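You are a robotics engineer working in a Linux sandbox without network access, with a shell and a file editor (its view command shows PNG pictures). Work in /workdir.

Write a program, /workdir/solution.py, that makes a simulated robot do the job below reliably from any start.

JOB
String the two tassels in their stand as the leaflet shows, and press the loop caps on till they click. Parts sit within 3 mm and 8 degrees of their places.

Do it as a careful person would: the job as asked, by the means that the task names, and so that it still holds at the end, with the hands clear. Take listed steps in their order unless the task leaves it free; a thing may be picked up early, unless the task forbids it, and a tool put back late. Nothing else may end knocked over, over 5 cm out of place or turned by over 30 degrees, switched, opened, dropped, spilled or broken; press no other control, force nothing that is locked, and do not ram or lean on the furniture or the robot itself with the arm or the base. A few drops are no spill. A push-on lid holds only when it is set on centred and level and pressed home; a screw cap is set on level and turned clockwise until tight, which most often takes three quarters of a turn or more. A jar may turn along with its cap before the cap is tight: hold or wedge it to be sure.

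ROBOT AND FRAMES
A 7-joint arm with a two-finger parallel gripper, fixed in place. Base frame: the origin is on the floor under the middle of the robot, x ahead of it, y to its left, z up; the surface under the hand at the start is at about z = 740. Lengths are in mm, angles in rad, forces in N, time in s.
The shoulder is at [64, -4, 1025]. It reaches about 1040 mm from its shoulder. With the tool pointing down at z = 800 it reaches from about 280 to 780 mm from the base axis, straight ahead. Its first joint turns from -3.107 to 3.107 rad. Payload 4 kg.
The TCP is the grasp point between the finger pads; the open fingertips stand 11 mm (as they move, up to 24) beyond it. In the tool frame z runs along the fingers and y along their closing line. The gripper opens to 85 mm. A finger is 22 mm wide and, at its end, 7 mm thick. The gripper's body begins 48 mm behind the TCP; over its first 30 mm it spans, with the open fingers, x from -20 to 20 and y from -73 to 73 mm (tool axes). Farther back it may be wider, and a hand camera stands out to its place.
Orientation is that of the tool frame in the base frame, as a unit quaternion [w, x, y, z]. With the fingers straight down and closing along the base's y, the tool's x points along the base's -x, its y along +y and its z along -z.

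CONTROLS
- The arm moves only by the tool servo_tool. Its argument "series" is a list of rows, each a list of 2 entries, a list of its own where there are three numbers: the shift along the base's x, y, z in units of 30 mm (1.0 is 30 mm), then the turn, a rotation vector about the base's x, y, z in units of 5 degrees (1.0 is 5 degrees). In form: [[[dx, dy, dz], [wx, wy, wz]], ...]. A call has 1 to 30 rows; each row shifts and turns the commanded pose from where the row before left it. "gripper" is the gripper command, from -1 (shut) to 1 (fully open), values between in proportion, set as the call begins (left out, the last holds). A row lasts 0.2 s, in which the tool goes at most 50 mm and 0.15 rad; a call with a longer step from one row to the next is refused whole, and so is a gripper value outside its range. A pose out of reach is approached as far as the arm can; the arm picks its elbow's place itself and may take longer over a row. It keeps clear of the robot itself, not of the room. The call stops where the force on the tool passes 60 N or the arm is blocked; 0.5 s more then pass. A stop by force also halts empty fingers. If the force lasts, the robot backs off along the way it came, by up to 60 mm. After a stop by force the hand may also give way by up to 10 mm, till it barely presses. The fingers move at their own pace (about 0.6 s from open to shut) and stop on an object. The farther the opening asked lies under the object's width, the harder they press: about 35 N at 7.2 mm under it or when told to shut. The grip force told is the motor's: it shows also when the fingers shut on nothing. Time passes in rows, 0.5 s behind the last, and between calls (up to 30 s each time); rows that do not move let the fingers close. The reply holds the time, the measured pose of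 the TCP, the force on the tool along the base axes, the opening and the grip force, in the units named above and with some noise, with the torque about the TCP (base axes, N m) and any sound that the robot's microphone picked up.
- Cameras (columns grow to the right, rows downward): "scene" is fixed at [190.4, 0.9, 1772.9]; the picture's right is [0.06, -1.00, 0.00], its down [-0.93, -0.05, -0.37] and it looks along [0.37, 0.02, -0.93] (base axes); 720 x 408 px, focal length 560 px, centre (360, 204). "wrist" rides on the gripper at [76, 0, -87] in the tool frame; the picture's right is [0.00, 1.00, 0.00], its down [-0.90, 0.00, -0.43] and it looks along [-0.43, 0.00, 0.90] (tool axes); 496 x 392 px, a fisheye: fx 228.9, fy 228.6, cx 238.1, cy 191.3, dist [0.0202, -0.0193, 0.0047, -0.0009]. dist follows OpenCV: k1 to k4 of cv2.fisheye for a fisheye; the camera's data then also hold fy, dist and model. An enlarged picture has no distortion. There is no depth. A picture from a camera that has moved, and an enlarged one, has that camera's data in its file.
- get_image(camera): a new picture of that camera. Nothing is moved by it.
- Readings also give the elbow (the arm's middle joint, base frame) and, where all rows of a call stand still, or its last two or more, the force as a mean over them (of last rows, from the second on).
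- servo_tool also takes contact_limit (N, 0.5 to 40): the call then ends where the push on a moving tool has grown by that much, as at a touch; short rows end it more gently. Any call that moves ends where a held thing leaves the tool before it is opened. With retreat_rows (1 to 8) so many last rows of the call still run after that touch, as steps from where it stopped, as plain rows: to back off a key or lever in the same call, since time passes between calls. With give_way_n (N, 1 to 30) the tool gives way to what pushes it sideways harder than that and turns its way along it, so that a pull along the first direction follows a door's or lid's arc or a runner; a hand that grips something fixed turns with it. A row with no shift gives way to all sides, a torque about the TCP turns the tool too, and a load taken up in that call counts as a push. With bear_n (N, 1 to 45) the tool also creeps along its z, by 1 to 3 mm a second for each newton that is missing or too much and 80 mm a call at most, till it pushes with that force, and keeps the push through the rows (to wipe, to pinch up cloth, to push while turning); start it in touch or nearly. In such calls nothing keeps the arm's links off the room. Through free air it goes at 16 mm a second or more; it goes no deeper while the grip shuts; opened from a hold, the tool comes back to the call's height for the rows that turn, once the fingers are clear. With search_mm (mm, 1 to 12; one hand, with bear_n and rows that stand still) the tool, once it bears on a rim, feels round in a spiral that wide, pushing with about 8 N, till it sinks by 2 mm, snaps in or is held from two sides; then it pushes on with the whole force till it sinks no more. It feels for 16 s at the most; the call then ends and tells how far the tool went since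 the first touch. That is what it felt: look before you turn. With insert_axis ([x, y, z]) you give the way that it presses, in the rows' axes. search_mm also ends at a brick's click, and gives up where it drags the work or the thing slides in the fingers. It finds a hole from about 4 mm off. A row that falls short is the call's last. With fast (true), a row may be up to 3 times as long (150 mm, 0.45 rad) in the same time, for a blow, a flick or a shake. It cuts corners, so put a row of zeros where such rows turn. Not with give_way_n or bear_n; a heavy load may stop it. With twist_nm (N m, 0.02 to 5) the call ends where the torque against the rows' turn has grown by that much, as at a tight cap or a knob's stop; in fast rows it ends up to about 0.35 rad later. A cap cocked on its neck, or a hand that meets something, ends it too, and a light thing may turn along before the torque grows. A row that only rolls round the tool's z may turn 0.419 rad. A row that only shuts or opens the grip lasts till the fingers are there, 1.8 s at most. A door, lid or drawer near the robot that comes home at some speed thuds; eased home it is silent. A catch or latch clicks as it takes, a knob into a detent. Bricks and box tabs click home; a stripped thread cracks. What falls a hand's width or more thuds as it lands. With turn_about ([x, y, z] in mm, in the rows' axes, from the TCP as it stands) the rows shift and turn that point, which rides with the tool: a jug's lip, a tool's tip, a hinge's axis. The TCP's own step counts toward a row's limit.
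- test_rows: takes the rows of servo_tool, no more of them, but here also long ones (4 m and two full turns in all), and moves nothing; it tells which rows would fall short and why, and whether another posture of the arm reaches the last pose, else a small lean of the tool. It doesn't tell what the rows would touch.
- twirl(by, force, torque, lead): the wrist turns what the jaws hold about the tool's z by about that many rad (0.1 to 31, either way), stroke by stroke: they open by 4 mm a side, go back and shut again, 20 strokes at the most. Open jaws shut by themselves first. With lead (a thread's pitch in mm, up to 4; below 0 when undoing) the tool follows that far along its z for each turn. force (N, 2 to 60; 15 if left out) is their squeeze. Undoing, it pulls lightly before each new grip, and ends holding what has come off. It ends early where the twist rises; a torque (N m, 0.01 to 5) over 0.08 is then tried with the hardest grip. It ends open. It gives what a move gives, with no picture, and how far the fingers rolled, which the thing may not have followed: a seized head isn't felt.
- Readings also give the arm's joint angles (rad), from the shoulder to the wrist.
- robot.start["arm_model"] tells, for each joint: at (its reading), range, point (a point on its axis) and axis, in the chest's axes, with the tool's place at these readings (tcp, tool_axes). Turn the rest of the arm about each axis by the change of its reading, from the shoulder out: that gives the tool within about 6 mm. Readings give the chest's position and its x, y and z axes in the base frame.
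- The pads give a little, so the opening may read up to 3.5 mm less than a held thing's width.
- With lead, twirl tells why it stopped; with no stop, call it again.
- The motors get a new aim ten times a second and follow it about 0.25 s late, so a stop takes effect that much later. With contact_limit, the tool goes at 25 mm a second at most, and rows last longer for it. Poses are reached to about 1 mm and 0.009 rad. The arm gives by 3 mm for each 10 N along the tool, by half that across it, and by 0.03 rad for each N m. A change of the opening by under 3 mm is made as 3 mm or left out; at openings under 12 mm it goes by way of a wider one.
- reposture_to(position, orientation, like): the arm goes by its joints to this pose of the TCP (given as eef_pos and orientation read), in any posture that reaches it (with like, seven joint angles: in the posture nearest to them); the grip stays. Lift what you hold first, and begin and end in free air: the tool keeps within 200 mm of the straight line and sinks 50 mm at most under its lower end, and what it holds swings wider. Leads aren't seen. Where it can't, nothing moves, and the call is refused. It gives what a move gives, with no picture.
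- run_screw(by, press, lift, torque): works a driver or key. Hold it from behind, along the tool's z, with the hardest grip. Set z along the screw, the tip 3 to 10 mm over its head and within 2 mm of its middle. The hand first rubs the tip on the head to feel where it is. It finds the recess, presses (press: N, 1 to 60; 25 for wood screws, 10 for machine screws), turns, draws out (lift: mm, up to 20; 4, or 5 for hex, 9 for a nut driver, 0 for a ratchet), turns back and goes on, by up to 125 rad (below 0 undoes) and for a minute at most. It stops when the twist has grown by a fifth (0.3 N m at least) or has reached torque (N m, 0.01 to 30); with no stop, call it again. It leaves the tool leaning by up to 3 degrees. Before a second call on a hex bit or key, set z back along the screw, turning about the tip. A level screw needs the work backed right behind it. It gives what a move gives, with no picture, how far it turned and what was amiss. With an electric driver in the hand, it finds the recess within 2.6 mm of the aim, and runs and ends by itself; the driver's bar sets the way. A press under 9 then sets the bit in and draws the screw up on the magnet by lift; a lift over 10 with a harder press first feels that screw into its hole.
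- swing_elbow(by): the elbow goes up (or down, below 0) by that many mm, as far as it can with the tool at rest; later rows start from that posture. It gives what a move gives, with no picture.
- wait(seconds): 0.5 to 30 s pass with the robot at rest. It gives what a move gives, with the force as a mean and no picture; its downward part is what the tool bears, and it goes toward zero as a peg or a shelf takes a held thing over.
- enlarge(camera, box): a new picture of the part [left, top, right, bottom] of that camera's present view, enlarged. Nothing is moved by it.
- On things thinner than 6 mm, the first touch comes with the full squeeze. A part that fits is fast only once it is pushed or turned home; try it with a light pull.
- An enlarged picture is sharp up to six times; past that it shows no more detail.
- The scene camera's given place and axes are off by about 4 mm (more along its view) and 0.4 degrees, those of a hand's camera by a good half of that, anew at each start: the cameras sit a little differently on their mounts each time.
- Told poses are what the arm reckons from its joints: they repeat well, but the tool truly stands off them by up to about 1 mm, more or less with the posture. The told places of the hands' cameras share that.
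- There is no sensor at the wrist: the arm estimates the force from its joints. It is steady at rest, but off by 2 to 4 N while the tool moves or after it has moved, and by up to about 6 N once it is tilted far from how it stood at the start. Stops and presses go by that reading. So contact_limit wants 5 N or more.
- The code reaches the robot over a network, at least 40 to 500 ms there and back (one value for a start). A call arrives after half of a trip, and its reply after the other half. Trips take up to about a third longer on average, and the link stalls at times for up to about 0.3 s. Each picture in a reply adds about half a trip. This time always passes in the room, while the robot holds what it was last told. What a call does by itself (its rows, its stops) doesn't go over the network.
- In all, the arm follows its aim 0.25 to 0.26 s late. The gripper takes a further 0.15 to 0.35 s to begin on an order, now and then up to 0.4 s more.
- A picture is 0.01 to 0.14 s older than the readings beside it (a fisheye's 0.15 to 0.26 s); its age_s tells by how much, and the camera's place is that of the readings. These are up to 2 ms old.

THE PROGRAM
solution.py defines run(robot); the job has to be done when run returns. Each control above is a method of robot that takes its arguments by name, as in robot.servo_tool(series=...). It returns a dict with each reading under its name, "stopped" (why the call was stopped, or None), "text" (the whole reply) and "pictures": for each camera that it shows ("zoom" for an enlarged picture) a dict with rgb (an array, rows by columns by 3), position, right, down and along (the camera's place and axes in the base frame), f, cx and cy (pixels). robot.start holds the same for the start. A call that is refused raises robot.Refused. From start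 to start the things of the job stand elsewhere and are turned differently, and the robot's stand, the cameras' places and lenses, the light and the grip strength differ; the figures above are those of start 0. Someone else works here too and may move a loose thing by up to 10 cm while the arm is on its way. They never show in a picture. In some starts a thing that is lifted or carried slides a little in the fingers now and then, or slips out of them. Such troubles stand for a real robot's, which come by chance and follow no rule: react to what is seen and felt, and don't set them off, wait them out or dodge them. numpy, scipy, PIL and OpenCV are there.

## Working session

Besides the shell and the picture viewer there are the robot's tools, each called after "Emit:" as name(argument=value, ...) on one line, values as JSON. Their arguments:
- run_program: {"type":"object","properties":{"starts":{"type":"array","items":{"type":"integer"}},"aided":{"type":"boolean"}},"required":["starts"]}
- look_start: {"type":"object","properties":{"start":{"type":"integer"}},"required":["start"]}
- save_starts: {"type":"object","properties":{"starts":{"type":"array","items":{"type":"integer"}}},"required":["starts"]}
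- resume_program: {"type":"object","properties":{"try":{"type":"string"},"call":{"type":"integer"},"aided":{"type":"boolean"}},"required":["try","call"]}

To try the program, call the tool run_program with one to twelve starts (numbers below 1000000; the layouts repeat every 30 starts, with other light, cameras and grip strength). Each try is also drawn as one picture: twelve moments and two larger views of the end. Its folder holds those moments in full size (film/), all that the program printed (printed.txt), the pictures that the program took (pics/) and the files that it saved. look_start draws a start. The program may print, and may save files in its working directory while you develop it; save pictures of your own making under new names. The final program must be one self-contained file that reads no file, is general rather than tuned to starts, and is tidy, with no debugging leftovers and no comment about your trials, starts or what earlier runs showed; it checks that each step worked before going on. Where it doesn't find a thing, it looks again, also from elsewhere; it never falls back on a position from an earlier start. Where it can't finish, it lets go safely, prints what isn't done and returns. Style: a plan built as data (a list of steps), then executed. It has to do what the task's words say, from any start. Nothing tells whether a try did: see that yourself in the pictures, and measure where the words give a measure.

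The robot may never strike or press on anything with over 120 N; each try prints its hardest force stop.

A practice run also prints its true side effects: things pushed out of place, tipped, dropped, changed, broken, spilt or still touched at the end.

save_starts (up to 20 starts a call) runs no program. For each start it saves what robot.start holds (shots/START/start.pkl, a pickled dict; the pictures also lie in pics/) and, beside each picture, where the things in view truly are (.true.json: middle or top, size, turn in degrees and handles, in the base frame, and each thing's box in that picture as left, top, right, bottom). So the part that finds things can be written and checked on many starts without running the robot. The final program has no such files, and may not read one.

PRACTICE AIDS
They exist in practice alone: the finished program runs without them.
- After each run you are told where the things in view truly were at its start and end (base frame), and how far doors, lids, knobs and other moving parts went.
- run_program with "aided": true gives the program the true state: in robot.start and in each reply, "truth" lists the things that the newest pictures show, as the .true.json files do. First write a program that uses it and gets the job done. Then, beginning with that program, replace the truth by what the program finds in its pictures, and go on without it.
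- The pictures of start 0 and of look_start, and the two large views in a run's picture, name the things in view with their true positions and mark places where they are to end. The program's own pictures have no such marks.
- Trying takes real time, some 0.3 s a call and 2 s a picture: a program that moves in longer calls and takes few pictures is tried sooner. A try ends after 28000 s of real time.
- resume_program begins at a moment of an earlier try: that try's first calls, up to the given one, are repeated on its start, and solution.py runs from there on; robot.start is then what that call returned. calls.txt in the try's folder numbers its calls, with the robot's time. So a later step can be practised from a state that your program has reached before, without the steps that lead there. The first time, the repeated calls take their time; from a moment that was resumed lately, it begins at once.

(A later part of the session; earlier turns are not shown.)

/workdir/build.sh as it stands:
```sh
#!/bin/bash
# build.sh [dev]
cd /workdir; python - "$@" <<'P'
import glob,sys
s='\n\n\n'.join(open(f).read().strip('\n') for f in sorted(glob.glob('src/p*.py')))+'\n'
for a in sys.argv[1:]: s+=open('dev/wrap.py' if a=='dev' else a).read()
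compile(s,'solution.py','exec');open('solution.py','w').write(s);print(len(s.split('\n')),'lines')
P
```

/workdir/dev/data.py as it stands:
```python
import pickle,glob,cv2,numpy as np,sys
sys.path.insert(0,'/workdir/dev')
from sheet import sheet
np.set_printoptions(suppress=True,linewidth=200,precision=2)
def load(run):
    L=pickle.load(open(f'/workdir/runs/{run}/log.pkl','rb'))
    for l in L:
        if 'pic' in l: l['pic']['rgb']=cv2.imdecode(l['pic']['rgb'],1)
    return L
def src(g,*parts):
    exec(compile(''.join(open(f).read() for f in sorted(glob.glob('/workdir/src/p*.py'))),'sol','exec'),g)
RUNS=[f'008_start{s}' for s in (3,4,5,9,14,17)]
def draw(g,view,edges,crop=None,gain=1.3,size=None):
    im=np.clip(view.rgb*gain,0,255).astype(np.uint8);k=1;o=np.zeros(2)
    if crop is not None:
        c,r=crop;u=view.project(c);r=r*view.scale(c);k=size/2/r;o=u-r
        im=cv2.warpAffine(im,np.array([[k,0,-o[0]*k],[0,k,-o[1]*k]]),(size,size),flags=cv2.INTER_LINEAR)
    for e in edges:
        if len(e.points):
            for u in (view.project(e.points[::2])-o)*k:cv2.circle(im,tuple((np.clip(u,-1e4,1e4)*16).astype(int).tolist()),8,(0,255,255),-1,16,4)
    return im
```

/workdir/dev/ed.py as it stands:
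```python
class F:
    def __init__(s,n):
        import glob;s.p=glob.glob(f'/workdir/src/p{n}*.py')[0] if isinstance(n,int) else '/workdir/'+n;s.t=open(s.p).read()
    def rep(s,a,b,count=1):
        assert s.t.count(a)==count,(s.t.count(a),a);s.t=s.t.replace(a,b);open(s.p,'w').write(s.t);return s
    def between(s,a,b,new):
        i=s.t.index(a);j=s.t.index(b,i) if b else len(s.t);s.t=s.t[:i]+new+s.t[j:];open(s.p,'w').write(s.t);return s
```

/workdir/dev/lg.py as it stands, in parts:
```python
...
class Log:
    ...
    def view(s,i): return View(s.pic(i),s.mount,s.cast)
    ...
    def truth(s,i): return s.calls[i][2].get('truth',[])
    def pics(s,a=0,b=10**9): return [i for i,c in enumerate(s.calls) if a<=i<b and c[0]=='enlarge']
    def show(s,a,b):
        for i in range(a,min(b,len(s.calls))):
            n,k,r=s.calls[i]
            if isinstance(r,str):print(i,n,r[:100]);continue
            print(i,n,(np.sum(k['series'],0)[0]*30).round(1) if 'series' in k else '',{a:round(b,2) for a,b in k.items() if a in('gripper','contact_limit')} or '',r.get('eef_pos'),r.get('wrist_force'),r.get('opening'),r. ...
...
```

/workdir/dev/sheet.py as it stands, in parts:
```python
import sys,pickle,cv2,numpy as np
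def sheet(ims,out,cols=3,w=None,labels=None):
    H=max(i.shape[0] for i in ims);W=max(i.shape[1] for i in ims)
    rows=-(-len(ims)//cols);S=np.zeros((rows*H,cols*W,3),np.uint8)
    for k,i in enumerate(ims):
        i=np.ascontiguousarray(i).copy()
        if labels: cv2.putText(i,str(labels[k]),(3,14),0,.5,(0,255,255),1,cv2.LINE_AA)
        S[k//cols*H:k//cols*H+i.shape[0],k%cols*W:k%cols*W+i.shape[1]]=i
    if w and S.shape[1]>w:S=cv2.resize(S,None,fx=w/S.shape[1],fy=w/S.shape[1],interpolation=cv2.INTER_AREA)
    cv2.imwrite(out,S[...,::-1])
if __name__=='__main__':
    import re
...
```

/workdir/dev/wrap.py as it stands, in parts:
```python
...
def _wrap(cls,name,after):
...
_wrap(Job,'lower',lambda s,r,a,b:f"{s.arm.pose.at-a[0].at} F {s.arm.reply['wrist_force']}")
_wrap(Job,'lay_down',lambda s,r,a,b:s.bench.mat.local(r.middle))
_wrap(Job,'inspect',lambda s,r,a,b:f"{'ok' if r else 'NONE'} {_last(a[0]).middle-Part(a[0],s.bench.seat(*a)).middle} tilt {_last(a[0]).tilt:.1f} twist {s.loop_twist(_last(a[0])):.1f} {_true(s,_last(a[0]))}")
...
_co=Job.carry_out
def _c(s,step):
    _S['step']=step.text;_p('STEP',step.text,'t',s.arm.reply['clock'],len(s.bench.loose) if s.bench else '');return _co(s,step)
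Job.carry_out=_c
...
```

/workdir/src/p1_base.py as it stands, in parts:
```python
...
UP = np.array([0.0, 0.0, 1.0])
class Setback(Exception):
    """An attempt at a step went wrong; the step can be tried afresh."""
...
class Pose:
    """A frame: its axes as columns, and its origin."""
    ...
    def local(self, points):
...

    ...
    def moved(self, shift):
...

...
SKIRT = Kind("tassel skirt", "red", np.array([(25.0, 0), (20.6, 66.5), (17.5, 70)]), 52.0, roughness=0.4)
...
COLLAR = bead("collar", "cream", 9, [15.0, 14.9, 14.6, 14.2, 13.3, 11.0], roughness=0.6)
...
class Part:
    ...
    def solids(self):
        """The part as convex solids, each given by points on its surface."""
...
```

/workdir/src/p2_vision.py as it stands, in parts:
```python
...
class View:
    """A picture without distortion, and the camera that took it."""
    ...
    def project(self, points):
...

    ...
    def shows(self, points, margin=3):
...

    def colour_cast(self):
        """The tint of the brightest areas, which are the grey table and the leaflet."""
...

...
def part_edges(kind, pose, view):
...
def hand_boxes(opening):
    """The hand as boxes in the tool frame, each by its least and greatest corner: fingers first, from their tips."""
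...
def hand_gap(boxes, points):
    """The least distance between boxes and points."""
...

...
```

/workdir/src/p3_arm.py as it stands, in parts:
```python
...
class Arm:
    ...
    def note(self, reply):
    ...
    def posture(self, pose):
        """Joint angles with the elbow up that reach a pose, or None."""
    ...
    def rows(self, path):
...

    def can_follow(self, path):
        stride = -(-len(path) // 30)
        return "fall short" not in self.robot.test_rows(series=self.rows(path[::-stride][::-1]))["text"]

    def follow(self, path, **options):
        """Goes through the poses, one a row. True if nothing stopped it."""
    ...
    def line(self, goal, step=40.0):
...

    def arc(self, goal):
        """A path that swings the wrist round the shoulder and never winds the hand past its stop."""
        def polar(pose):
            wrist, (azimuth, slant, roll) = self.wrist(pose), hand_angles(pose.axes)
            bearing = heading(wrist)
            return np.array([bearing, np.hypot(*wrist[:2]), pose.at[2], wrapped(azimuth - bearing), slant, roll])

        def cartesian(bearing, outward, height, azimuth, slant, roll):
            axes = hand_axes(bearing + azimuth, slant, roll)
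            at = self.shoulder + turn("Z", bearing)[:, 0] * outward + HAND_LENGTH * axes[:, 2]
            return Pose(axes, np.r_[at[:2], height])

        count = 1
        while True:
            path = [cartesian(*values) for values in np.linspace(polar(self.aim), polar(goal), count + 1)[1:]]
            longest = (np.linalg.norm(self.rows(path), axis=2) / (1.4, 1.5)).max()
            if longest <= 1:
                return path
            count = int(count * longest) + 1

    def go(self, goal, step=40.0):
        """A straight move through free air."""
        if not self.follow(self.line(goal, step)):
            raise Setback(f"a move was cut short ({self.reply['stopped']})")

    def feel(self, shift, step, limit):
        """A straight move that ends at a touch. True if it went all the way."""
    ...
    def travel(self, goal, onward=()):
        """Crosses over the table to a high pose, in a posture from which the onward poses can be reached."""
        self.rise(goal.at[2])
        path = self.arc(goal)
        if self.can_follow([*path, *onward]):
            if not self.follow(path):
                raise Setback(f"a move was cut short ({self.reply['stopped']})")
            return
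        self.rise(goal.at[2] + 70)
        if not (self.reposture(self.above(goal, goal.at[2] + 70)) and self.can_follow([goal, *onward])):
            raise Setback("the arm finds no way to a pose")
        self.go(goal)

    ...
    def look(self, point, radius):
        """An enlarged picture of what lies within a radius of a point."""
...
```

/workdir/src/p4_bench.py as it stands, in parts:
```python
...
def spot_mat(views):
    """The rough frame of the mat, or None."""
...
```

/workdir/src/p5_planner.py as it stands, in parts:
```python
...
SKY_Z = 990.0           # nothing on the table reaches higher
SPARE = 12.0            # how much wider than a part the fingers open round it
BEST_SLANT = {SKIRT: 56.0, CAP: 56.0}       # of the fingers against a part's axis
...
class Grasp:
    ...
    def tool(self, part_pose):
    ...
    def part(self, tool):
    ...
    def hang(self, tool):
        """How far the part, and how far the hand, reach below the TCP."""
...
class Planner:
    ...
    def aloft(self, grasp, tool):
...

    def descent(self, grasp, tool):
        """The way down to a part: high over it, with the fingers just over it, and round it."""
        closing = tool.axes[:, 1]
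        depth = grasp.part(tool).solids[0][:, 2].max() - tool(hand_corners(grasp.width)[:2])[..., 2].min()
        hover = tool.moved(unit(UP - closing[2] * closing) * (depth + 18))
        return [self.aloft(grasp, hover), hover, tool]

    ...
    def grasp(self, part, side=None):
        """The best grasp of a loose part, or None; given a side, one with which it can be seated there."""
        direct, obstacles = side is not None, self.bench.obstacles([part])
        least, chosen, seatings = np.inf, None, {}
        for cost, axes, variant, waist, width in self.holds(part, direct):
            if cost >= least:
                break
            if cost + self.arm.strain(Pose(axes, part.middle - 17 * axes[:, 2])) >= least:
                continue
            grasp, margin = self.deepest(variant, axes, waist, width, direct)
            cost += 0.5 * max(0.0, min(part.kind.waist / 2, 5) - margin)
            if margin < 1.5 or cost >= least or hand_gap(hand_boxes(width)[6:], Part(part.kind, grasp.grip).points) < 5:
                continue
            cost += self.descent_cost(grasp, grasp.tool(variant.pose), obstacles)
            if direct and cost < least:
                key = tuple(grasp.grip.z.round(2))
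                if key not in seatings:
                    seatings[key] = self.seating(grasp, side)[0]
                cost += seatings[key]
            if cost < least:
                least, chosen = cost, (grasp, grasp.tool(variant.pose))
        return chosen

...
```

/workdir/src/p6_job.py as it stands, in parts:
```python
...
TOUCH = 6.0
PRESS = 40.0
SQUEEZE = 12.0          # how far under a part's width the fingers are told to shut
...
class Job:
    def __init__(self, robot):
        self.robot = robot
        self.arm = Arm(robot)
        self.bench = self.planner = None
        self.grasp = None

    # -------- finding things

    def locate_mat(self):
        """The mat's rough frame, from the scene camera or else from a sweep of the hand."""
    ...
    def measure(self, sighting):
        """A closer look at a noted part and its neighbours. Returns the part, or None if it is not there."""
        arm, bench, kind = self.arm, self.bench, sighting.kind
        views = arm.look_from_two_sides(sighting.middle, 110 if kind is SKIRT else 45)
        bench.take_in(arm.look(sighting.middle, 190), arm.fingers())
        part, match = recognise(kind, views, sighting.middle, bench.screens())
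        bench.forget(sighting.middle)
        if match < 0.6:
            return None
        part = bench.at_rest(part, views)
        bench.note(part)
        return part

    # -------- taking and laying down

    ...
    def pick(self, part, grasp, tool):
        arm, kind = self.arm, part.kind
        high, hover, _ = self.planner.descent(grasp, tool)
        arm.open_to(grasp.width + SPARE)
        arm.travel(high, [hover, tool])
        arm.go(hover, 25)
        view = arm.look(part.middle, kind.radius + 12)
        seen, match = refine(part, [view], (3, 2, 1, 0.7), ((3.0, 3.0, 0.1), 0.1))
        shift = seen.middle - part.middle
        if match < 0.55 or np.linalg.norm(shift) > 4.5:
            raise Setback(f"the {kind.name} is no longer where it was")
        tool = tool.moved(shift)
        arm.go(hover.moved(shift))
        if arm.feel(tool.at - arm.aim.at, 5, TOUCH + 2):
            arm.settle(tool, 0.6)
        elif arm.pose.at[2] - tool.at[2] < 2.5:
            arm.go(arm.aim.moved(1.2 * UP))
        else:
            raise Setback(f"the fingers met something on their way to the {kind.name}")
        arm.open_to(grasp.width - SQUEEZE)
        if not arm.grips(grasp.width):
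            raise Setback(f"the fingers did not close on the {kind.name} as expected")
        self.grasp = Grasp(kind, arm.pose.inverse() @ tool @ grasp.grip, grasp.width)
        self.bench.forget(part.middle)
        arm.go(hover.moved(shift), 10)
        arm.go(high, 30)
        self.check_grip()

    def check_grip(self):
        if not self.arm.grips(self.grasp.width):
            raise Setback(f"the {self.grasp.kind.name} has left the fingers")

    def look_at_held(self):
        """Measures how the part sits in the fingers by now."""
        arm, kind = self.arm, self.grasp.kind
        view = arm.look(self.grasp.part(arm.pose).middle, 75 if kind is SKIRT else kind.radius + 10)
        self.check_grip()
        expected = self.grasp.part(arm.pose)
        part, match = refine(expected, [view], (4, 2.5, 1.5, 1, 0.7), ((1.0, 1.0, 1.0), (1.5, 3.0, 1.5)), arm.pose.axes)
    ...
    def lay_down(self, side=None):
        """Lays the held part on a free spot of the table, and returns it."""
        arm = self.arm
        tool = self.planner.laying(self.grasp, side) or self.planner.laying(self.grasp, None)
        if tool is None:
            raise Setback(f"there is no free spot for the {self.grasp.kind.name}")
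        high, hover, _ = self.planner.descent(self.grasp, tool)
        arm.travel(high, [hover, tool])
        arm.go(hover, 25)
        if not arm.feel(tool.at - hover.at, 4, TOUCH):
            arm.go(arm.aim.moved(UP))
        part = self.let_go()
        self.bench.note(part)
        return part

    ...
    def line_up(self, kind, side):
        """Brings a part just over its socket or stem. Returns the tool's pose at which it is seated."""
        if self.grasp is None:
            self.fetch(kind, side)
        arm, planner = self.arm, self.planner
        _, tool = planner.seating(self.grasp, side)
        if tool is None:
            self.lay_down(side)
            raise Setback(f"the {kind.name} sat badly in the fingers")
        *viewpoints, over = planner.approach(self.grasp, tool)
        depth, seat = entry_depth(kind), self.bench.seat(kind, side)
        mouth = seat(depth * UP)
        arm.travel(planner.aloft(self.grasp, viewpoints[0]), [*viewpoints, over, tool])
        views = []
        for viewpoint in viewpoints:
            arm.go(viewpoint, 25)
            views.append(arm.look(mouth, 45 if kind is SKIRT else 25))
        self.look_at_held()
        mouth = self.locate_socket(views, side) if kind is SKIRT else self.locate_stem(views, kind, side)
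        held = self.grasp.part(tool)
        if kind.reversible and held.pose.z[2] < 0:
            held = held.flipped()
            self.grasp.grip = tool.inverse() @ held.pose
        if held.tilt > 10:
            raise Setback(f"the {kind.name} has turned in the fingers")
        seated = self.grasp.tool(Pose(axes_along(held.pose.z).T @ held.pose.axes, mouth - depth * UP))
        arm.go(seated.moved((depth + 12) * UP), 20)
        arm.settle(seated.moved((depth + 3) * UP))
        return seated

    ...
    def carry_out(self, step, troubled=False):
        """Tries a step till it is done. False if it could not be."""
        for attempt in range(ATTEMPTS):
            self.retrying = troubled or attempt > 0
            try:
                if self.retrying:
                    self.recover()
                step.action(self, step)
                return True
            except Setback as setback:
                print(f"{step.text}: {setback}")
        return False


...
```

```bash
cd /workdir/dev; cat > e1.py <<'E'
from ed import F
F(3).rep('''    def can_follow(self, path):
        stride = -(-len(path) // 30)
        return "fall short" not in self.robot.test_rows(series=self.rows(path[::-stride][::-1]))["text"]
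''','''    def can_follow(self, path, onward):
        stride = -(-len(path) // (30 - len(onward)))
        return "fall short" not in self.robot.test_rows(series=self.rows([*path[::-stride][::-1], *onward]))["text"]
''').rep('def arc(self, goal):','def arc(self, goal, step=40.0):').rep("/ (1.4, 1.5)).max()","/ (step / 30, step / 27)).max()").rep('''    def go(self, goal, step=40.0):
        """A straight move through free air."""
        if not self.follow(self.line(goal, step)):
            raise Setback(f"a move was cut short ({self.reply['stopped']})")
''','''    def fly(self, path):
        """A move through free air."""
        if not self.follow(path):
            raise Setback(f"a move was cut short ({self.reply['stopped']})")

    def go(self, goal, step=40.0):
        self.fly(self.line(goal, step))
''').rep('''        if self.can_follow([*path, *onward]):
            if not self.follow(path):
                raise Setback(f"a move was cut short ({self.reply['stopped']})")
            return
''','''        if self.can_follow(path, onward):
            self.fly(path)
            return
''').rep("self.can_follow([goal, *onward])","self.can_follow([goal], onward)")
F(5).rep('''SPARE = 12.0 ''','''CARRY_Z = 795.0         # no loose bead reaches higher
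CARRY_STEP = 18.0
SPARE = 12.0 ''').rep('''    def descent(self, grasp, tool):''','''    def low_way(self, grasp, goal):
        """A gentle path to a place over a pose, on which a held part is lifted no higher than it has to be."""
        held, obstacles = Part(grasp.kind, grasp.grip).points, self.bench.obstacles([])
        boxes = np.vstack([hand_boxes(grasp.width), [(held.min(axis=0), held.max(axis=0))]])
        obstacles = obstacles[obstacles[:, 2] > CARRY_Z - 10]
        path = [self.arm.aim]
        for pose in self.arm.arc(Pose(goal.axes, np.r_[goal.at[:2], path[0].at[2]]), CARRY_STEP):
            pose = pose.moved(UP * (max(path[-1].at[2], CARRY_Z + grasp.hang(pose).max()) - pose.at[2]))
            ceiling = self.aloft(grasp, pose).at[2]
            while pose.at[2] < ceiling and (self.arm.posture(pose) is None or hand_gap(boxes, pose.local(obstacles)) < 25):
                pose = pose.moved(CARRY_STEP / 2 * UP)
            while path[-1].at[2] < pose.at[2] - CARRY_STEP:
                path.append(path[-1].moved(CARRY_STEP * UP))
            path.append(pose)
        return path[1:]

    def descent(self, grasp, tool):''').rep("cost += 0.5 * max(0.0, min(part.kind.waist / 2, 5) - margin)","cost += 0.4 * max(0.0, min(part.kind.waist / 2, 5) - margin) ** 2")
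F(6).rep("PRESS = 40.0","PRESS = 52.0").rep('''        self.grasp = None

    # -------- finding''','''        self.grasp = None
        self.clicks = 0         # how many had been heard before the cap in hand
        self.retrying = False

    # -------- finding''').rep("arm.feel(tool.at - arm.aim.at, 5, TOUCH + 2)","arm.feel(tool.at - arm.pose.at, 5, TOUCH + 2)").rep('''        arm.go(hover.moved(shift), 10)
        arm.go(high, 30)
        self.check_grip()
''','''        arm.go(hover.moved(shift), 10)
        self.check_grip()

    def carry(self, goal, onward):
        """Takes the held part to a pose, in a posture from which the onward poses can be reached."""
        arm, planner, onward = self.arm, self.planner, [goal, *onward]
        path = planner.low_way(self.grasp, goal)
        if arm.can_follow(path, onward):
            arm.fly(path)
        else:
            arm.go(planner.aloft(self.grasp, arm.aim), CARRY_STEP)
            arm.travel(planner.aloft(self.grasp, goal), onward)
        arm.go(goal, CARRY_STEP)
''').rep('''        high, hover, _ = self.planner.descent(self.grasp, tool)
        arm.travel(high, [hover, tool])
        arm.go(hover, 25)
        if not arm.feel(tool.at - hover.at, 4, TOUCH):''','''        self.carry(self.planner.descent(self.grasp, tool)[1], [tool])
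        if not arm.feel(tool.at - arm.pose.at, 4, TOUCH):''').rep('''        arm.travel(planner.aloft(self.grasp, viewpoints[0]), [*viewpoints, over, tool])
        views = []
        for viewpoint in viewpoints:
            arm.go(viewpoint, 25)
            views.append(arm.look(mouth, 45 if kind is SKIRT else 25))
''','''        radius = 45 if kind is SKIRT else 25
        self.carry(first, [second, over, tool])
        views = [arm.look(mouth, radius)]
        arm.go(second, CARRY_STEP)
        views.append(arm.look(mouth, radius))
''').rep("*viewpoints, over = planner","first, second, over = planner")
F('dev/wrap.py').rep("def _c(s,step):","def _c(s,step,**k):").rep("return _co(s,step)","return _co(s,step,**k)").rep("_wrap(Job,'lay_down'","""_wrap(Planner,'low_way',lambda s,r,a,b:f"n {len(r)} z {[int(p.at[2]) for p in r[::5]]} t {_S['t']:.1f}")
_wrap(Job,'lay_down'""")
E
python e1.py && cd .. && ./build.sh dev
```

```text
1613 lines
```

Emit:
run_program(starts=[1], aided=true)

```text
start 1: the program ran to its end; ended at 1281 s after 1065 calls; force stops 0; side effects: none; picture: runs/011_start1/film.png
truly, at the start (base frame, mm): tassel skirt middle [705.0, 313.0, 841.0], turned -80.0 degrees; ruff middle [708.0, 79.0, 755.0], turned 155.0 degrees; bell mould middle [528.0, 135.0, 763.0], turned 28.0 degrees; collar middle [570.0, 307.0, 753.0], turned -108.0 degrees; ball mould middle [458.0, 145.0, 753.0], turned -22.0 degrees; disc bead middle [434.0, 67.0, 744.0], turned -73.0 degrees; small bead middle [484.0, 230.0, 750.0], turned -75.0 degrees; tassel skirt middle [719.0, -183.0, 841.0], turned 41.0 degrees; ruff middle [493.0, -261.0, 754.0], turned 29.0 degrees; bell mould middle [362.0, -289.0, 755.0], turned -117.0 degrees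; collar middle [590.0, -345.0, 753.0], turned -28.0 degrees; ball mould middle [614.0, -469.0, 762.0], turned -3.0 degrees; disc bead middle [708.0, -404.0, 753.0], turned -109.0 degrees; small bead middle [703.0, -324.0, 757.0], turned -24.0 degrees; loop cap middle [636.0, 79.0, 757.0], turned 107.0 degrees; loop cap middle [644.0, -197.0, 757.0], turned 117.0 degrees
truly, at the end (base frame, mm): tassel skirt middle [573.0, -131.0, 861.0], turned -77.0 degrees; ruff middle [574.0, 0.0, 847.0], turned 145.0 degrees; bell mould middle [575.0, 0.0, 868.0], turned 98.0 degrees; collar middle [574.0, 0.0, 887.0], turned -120.0 degrees; ball mould middle [574.0, 1.0, 905.0], turned -92.0 degrees; disc bead middle [574.0, 0.0, 923.0], turned -143.0 degrees; small bead middle [574.0, 0.0, 936.0], turned -155.0 degrees; tassel skirt middle [574.0, 0.0, 861.0], turned 7.0 degrees; ruff middle [573.0, -131.0, 847.0], turned -173.0 degrees; bell mould middle [573.0, -131.0, 868.0], turned -39.0 degrees; collar middle [573.0, -131.0, 887.0], turned -12.0 degrees; ball mould middle [573.0, -132.0, 905.0], turned 118.0 degrees; disc bead middle [574.0, -132.0, 923.0], turned -87.0 degrees; small bead middle [573.0, -130.0, 936.0], turned -29.0 degrees; loop cap middle [574.0, 0.0, 961.0], turned -90.0 degrees; loop cap middle [573.0, -131.0, 961.0], turned 90.0 degrees
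string the left collar: the collar is no longer where it was
string the left collar: the fingers did not close on the collar as expected
string the right ball mould: a move was cut short (stopped in row 7: the held thing left the tool; the commanded pose is now the measured one)
Both tassels are strung, and both caps have clicked.
```

```bash
cd /workdir && grep -E 'FAIL|SOUND|stopped|short|REFUSED|repost' runs/011_start1/trace.txt | cut -c1-200; grep low_way runs/011_start1/trace.txt | cut -c1-120; tail -32 runs/011_start1/trace.txt | cut -c1-220
```

```text
82   reposture [ 0.2  0.2  0.1  1.5  0.   1.3 -0.1]
137   reposture [-0.1  0.3  0.   1.4  0.   1.3 -0.1]
373   FAIL pick the collar is no longer where it was [0.0]
373   FAIL line_up the collar is no longer where it was [1.0, 1.0, 0.0]
404   FAIL pick the fingers did not close on the collar as expected [0.61]
404   FAIL line_up the fingers did not close on the collar as expected [1.0, 0.61]
566   reposture [ 0.1  0.2 -0.   1.5  0.   1.3 -0.1]
595   stopped servo_tool stopped in row 7: the held thing left the tool; the commanded pose is now the measured one [614.1, -358.7, 821.9] [0.7, 0.1, -5.0]
595   FAIL line_up a move was cut short (stopped in row 7: the held thing left the tool; the commanded pose is now the measured one) [1.0, 1.0, 1.0]
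710   reposture [ 0.1  0.2  0.   1.5  0.   1.2 -0.1]
921   reposture [ 0.1  0.2 -0.   1.5  0.   1.3 -0.1]
964   SOUND heard: snap
1053   SOUND heard: snap
60   low_way n 25 z [858, 858, 858, 858, 903] t 0.1 m 0.0
109   low_way n 37 z [858, 858, 876, 957, 1002, 1020, 1020, 1020] t 0.1 m 0.0
167   low_way n 16 z [821, 909, 981, 999] t 0.0 m 0.0
219   low_way n 54 z [826, 827, 827, 827, 827, 827, 827, 863, 944, 989, 1016] t 0.1 m 0.0
271   low_way n 26 z [821, 830, 902, 974, 1001, 1001] t 0.0 m 0.0
321   low_way n 31 z [821, 821, 821, 848, 920, 1001, 1001] t 0.0 m 0.0
436   low_way n 14 z [819, 821, 875] t 0.0 m 0.0
487   low_way n 24 z [819, 839, 920, 983, 1019] t 0.0 m 0.0
539   low_way n 22 z [821, 821, 821, 866, 920] t 0.0 m 0.0
593   low_way n 30 z [821, 821, 821, 911, 983, 1019] t 0.1 m 0.0
634   low_way n 34 z [826, 827, 827, 827, 827, 827, 863] t 0.1 m 0.0
686   low_way n 24 z [810, 821, 884, 911, 938] t 0.1 m 0.0
739   low_way n 27 z [819, 821, 857, 938, 1001, 1019] t 0.1 m 0.0
792   low_way n 51 z [823, 824, 825, 826, 826, 826, 826, 826, 826, 826, 889] t 0.1 m 0.0
845   low_way n 22 z [823, 859, 940, 994, 1021] t 0.1 m 0.0
894   low_way n 35 z [822, 824, 824, 824, 824, 824, 835] t 0.1 m 0.0
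997   low_way n 34 z [827, 904, 913, 913, 931, 976, 994] t 0.1 m 0.0
882   grasp phi 86.0 spot [ 0.  0. -6.] hand [16.9 -4.   0. ] t 0.1 m 0.0
894   pick open 16.8 shift [ 0.1 -0.5  0. ] m 0.96
894   low_way n 35 z [822, 824, 824, 824, 824, 824, 835] t 0.1 m 0.0
905   look_at_held slid [ 0.7 -0.2 -0.6] turned [-0.1  0.1 -0. ] err [-0.   0.6  0.5] tilt 0 yaw -11.0 m 0.74
905   locate_stem [ -0.1  66.3 204.1] m 1.0
912   line_up [ 0.5 -0.4  9.4] hand [-51.6  85.7   0.2] j [ 1.5  1.7  1.6  2.  -0.6  0.4 -1.1] F [0.9, -0.2, -7.1] m 1.0
913   lower [0.6 0.5 0.1] F [-0.9, 0.5, -6.8] m 0.0
921   reposture [ 0.1  0.2 -0.   1.5  0.   1.3 -0.1]
927   inspect ok [0.4 1.2 0.6] tilt 0.7 twist 81.7 err [-0.  -0.6  0.7] tilt 0 yaw -11.0 m 0.73
927 STEP press the left loop cap on t 1132.6 1
934   inspect ok [0.3 1.3 0.5] tilt 0.5 twist 81.6 err [-0.2 -0.5  0.6] tilt 0 yaw -11.0 m 0.7
948   take_loop open 4.1 at [574.8   0.2 991.1] shift [ 0.6 -0.2  0. ] m 0.82
964   SOUND heard: snap
965   press_till_click [(989.1, 21.9), (989.1, 23.2), (988.9, 24.4), (988.6, 25.8), (987.6, 26.6), (990.8, -0.5)] m 0.0
975   inspect ok [ 0.9  0.6 -0.7] tilt 1.0 twist 0.3 err [ 0.5 -0.2  0.4] tilt 0 yaw -90.0 m 0.73
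975 STEP set the right loop cap on t 1180.7 1
984   measure [ -18.9 -134.8    8.2] tilt 90 err [-0.1 -0.4  0.2] tilt 90 yaw 118.0 m 0.87
984   grasp phi 74.0 spot [-0. -0. -4.] hand [ 27.6 -16.    0. ] t 0.3 m 0.0
997   pick open 16.8 shift [-0.2 -0.6  0.1] m 0.81
997   low_way n 34 z [827, 904, 913, 913, 931, 976, 994] t 0.1 m 0.0
1008   look_at_held slid [-0.   0.2 -0. ] turned [-1.8  0.4  0.6] err [-0.2 -0.4 -1. ] tilt 2 yaw 65.0 m 0.72
1008   locate_stem [ -0.4 -65.9 203.8] m 1.0
1014   line_up [ 0.  -0.2  9.9] hand [27.1 73.6 -0.5] j [-1.6  1.2 -1.3  2.1 -1.4  0.1  2.8] F [3.8, -4.1, -3.8] m 1.0
1015   lower [ 0.1 -0.1  0.4] F [1.6, -4.6, -1.9] m 0.0
1026   inspect ok [ 0.3 -0.7  1. ] tilt 1.0 twist 64.2 err [-0.1 -0.5  1.1] tilt 0 yaw 64.0 m 0.78
1026 STEP press the right loop cap on t 1238.9 0
1033   inspect ok [ 0.3 -0.6  0.4] tilt 1.1 twist -25.7 err [-0.3 -0.4  0.5] tilt 0 yaw 64.0 m 0.73
1043   take_loop open 4.1 at [ 573.3 -131.5  990.8] shift [-0.5 -0.7  0. ] m 0.79
1053   SOUND heard: snap
1054   press_till_click [(990.4, 12.0), (990.3, 13.5), (990.3, 15.0), (990.1, 16.5), (989.3, 18.3), (989.5, 0.5)] m 0.0
1064   inspect ok [-0.  -0.6 -0.5] tilt 0.7 twist -1.2 err [ 0.5 -0.4  0.6] tilt 0 yaw 90.0 m 0.79
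1064 STEP take the hand clear t 1279.6 0
```

View /workdir/runs/011_start1/film.png

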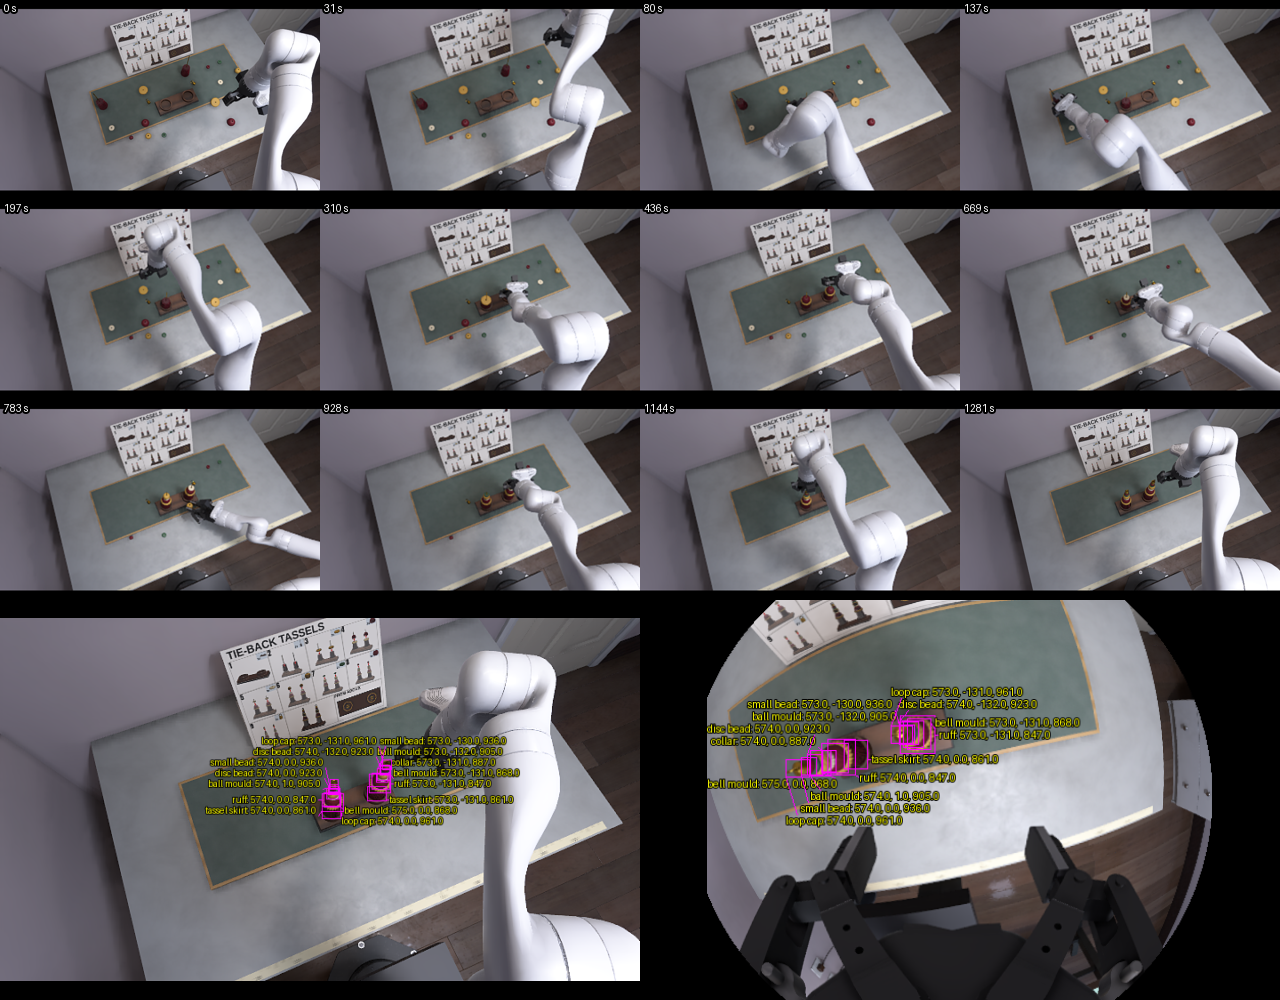

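```bash
cd /workdir && awk '$1>=360 && $1<=440' runs/011_start1/trace.txt | cut -c1-200; cd dev; python -c "
from lg import *
L=Log('011_start1');L.show(392,406)
ims=[]
for i in L.pics(370,425):
    v=L.view(i);ims.append(np.clip(v.rgb*1.3,0,255).astype(np.uint8))
sheet(ims,'/workdir/a.png',5,250,[str(i) for i in L.pics(370,425)])
for i in L.pics(360,425):
    print(i,[(t['centre'],t['tilt']) for t in L.truth(i) if t['name']=='collar'])
"
```

```text
367   measure [-86.9 372.9   4.5] tilt 0 err [-0.4 -0.1  0.5] tilt 0 yaw -108.0 m 1.0
367   grasp phi 38.0 spot [-9.   0.  -2.5] hand [31.1 38.  -0. ] t 0.0 m 0.0
373   FAIL pick the collar is no longer where it was [0.0]
373   FAIL line_up the collar is no longer where it was [1.0, 1.0, 0.0]
383   inspect NONE [-0.2  0.5 -0.7] tilt 0.7 twist -0.1 err [  28.2 -217.2  133.3] tilt 0 yaw -103.0 m 0.27
392   measure [-111.   284.8    8.8] tilt 53 err [0.5 1.9 4.8] tilt 0 yaw -103.0 m 1.0
392   grasp phi 38.0 spot [-8.5  0.  -2.5] hand [ 60.8 -15.1   0. ] t 0.1 m 0.0
404   FAIL pick the fingers did not close on the collar as expected [0.61]
404   FAIL line_up the fingers did not close on the collar as expected [1.0, 0.61]
414   inspect NONE [-0.3  0.2 -0.3] tilt 0.2 twist 0.2 err [  28.1 -216.5  133.7] tilt 0 yaw -101.0 m 0.28
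423   measure [-111.4  281.6    4.5] tilt 0 err [ 0.1 -0.3  0.5] tilt 0 yaw -101.0 m 1.0
423   grasp phi 38.0 spot [-9.  -0.  -2.5] hand [24. 38.  0.] t 0.1 m 0.0
436   pick open 29.9 shift [ 0.4 -0.3  0. ] m 1.0
436   low_way n 14 z [819, 821, 875] t 0.0 m 0.0
392 servo_tool [0. 0. 0.] {'gripper': -0.01} [547.0, 233.0, 1014.7] [0.8, -1.4, -1.3] 42.3 0.1  
393 servo_tool [0.  0.  6.7]  [547.1, 232.9, 1021.6] [1.3, -2.8, -2.2] 42.3 0.0  
394 test_rows [   7.2   -2.2 -245.6]  None None None None  
395 servo_tool [ 7.2 -2.2  0. ]  [554.1, 231.1, 1021.4] [0.3, 0.0, -1.8] 42.3 0.0  
396 servo_tool [   0.     0.  -206.7]  [554.3, 230.8, 814.2] [-0.7, -0.4, 0.1] 42.3 0.0  
397 wait   [554.3, 230.8, 814.7] [-0.5, -0.5, 0.1] 42.3 0.1  
398 enlarge   None None None None  
399 servo_tool [ 0.5 -0.9 -0. ]  [555.5, 230.5, 814.7] [-0.7, -0.3, 0.2] 42.3 0.2  
400 servo_tool [ -2.9  -0.5 -38.6] {'contact_limit': 8.0} [551.8, 229.0, 776.2] [-1.0, -0.1, 0.2] 42.3 0.0  
401 servo_tool [ 2.9  0.5 -0.3]  [554.3, 230.0, 775.8] [-1.0, -0.8, 0.0] 42.3 0.1  
402 servo_tool [-1.2 -0.   0.2]  [552.7, 229.6, 775.9] [-0.9, -0.4, 0.0] 42.3 0.0  
403 servo_tool [0. 0. 0.] {'gripper': -0.58} [554.2, 230.5, 779.7] [-2.1, 0.1, 4.1] 18.3 0.4  
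404 wait   [554.2, 230.5, 779.7] [-2.1, -0.1, 4.2] 18.3 0.8  
405 servo_tool [  0.    0.  238.7]  [553.0, 229.5, 1015.3] [-0.9, -0.1, -1.0] 18.3 0.1  
361 [([570.0, 307.0, 753.0], 0), ([590.0, -345.0, 753.0], 0)]
364 [([570.0, 307.0, 753.0], 0), ([590.0, -345.0, 753.0], 0)]
366 [([570.0, 307.0, 753.0], 0), ([590.0, -345.0, 753.0], 0)]
372 [([545.0, 217.0, 753.0], 0), ([590.0, -345.0, 753.0], 0)]
379 [([545.0, 217.0, 753.0], 0), ([590.0, -345.0, 753.0], 0)]
382 [([545.0, 217.0, 753.0], 0), ([590.0, -345.0, 753.0], 0)]
386 [([545.0, 217.0, 753.0], 0), ([590.0, -345.0, 753.0], 0)]
389 [([545.0, 217.0, 753.0], 0), ([590.0, -345.0, 753.0], 0)]
391 [([545.0, 217.0, 753.0], 0), ([590.0, -345.0, 753.0], 0)]
398 [([545.0, 217.0, 753.0], 0), ([590.0, -345.0, 753.0], 0)]
410 [([545.0, 216.0, 753.0], 0), ([590.0, -345.0, 753.0], 0)]
413 [([545.0, 216.0, 753.0], 0), ([590.0, -345.0, 753.0], 0)]
417 [([545.0, 216.0, 753.0], 0), ([590.0, -345.0, 753.0], 0)]
420 [([545.0, 216.0, 753.0], 0), ([590.0, -345.0, 753.0], 0)]
422 [([545.0, 216.0, 753.0], 0), ([590.0, -345.0, 753.0], 0)]
```

View /workdir/a.png

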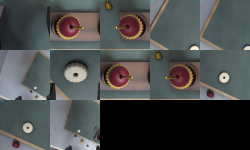

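```bash
cd /workdir/dev; python -c "
from lg import *
L=Log('011_start1')
f=[f for f in L.fits if f['call']==392][-1];print(f['st'],f['views'])
ims=[draw(0,L.view(i),part_edges(COLLAR,Pose(*f['out']),L.view(i))) for i in (386,389,391)]
sheet(ims,'/workdir/a.png',3,1000,['386','389','391'])
"
```

```text
['fetch', 'measure', 'recognise', 'refine'] [386, 389]
```

View /workdir/a.png

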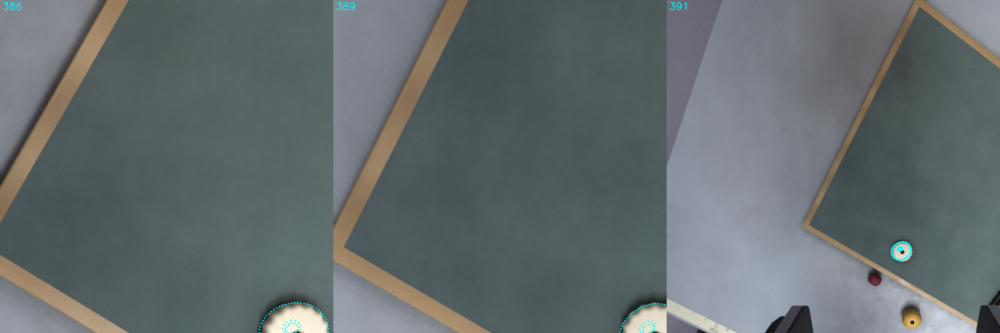

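```bash
cd /workdir/dev; python -c "
from lg import *
L=Log('011_start1')
aim=np.array(L.start['eef_pos']);E=[]
for i,(n,k,r) in enumerate(L.calls):
    if n=='servo_tool':
        aim=aim+np.sum(k['series'],0)[0]*30
        if r['stopped']: print(i,'stop');aim=np.array(r['eef_pos'])
        E.append((i,*(r['eef_pos']-aim)))
    if n=='reposture_to': print(i,'rep',np.array(r['eef_pos'])-k['position']);aim=np.array(r['eef_pos'])
E=np.array(E)
for a in range(0,950,45):
    e=E[(E[:,0]>=a)&(E[:,0]<a+45)][:,1:];print(a,np.median(e,0),e.std(0))
"
```

```text
81 rep [-0.19 -0.08  0.3 ]
136 rep [-0.09  0.22  0.1 ]
565 rep [ 0.11 -0.18  0.  ]
594 stop
709 rep [ 0.01 -0.68 -0.7 ]
920 rep [-0.09 -0.48 -0.4 ]
0 [-0.04  0.07 -0.2 ] [0.39 0.62 0.4 ]
45 [0.07 0.43 0.2 ] [0.36 0.42 0.51]
90 [ 0.31 -0.42 -0.35] [0.32 0.45 0.55]
135 [ 0.19 -0.18  0.13] [0.52 0.39 0.45]
180 [1.07 0.15 0.9 ] [0.31 0.33 0.57]
225 [1.47 0.3  0.73] [0.35 0.3  0.4 ]
270 [1.82 0.18 0.6 ] [0.32 0.36 0.52]
315 [ 1.93 -0.03  0.22] [0.22 0.39 0.37]
360 [ 2.07 -0.08 -0.16] [0.39 0.36 0.86]
405 [1.91 0.15 0.04] [0.36 0.35 0.32]
450 [1.6  0.28 0.92] [0.37 0.45 0.48]
495 [1.09 0.52 1.3 ] [0.38 0.52 0.36]
540 [0.41 0.28 0.74] [0.35 0.29 0.59]
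585 [ 0.14  0.22 -0.13] [0.59 0.36 0.38]
630 [-0.01  0.27 -0.38] [0.38 0.36 0.39]
675 [ 0.2   0.09 -0.17] [0.36 0.24 0.56]
720 [-0.14  0.28  1.34] [0.32 0.42 0.41]
765 [0.28 0.26 2.22] [0.51 0.42 0.38]
810 [0.4  0.   2.18] [0.36 0.33 0.53]
855 [ 1.18 -0.2   2.79] [0.3  0.38 0.44]
900 [1.05 0.35 2.72] [0.72 0.45 1.4 ]
945 [0.51 0.16 1.74] [0.6  0.42 6.05]
```

```bash
cd /workdir/dev; cat > e1.py <<'E'
from ed import F
F(3).rep('''            self.fly(path)
            return
''','''            self.fly(path)
            self.aim = self.aim.moved((self.pose.at - self.aim.at) / 2)     # summed rows drift
            return
''')
F(6).rep("arm.feel(tool.at - arm.pose.at, 5, TOUCH + 2)","arm.feel(tool.at - arm.aim.at, 5, TOUCH + 2)").rep("arm.feel(tool.at - arm.pose.at, 4","arm.feel(tool.at - arm.aim.at, 4").rep('''        bench.note(part)
        return part

    # -------- taking''','''        bench.note(part)
        return part if all(view.shows(part.solids[0]).all() for view in views) else None

    # -------- taking''').rep("except Setback as setback:","except (Setback, self.robot.Refused) as setback:")
E
python e1.py && cd .. && ./build.sh dev; cd dev; ls ../shots | wc -l; python -c "
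from data import *
src(globals())
ims=[];lab=[]
for s in sorted(map(int,__import__('os').listdir('/workdir/shots')))[:20]:
    st=pickle.load(open(f'/workdir/shots/{s}/start.pkl','rb'));p=st['pictures']['scene']
    v=View(p,cast=View(p).colour_cast());m=spot_mat([v])
    q=v.project(m(np.array([(172,200,-9),(172,-245,-9),(300,-245,240),(300,200,240)]))).astype(np.float32)
    H=cv2.getPerspectiveTransform(q,np.float32([(20,200),(300,200),(300,0),(20,0)]))
    ims.append(cv2.warpPerspective(p['rgb'],H,(320,210),flags=cv2.INTER_CUBIC));lab.append(str(s))
sheet(ims,'/workdir/a.png',5,1500,lab)
"
```

```text
1614 lines
20
```

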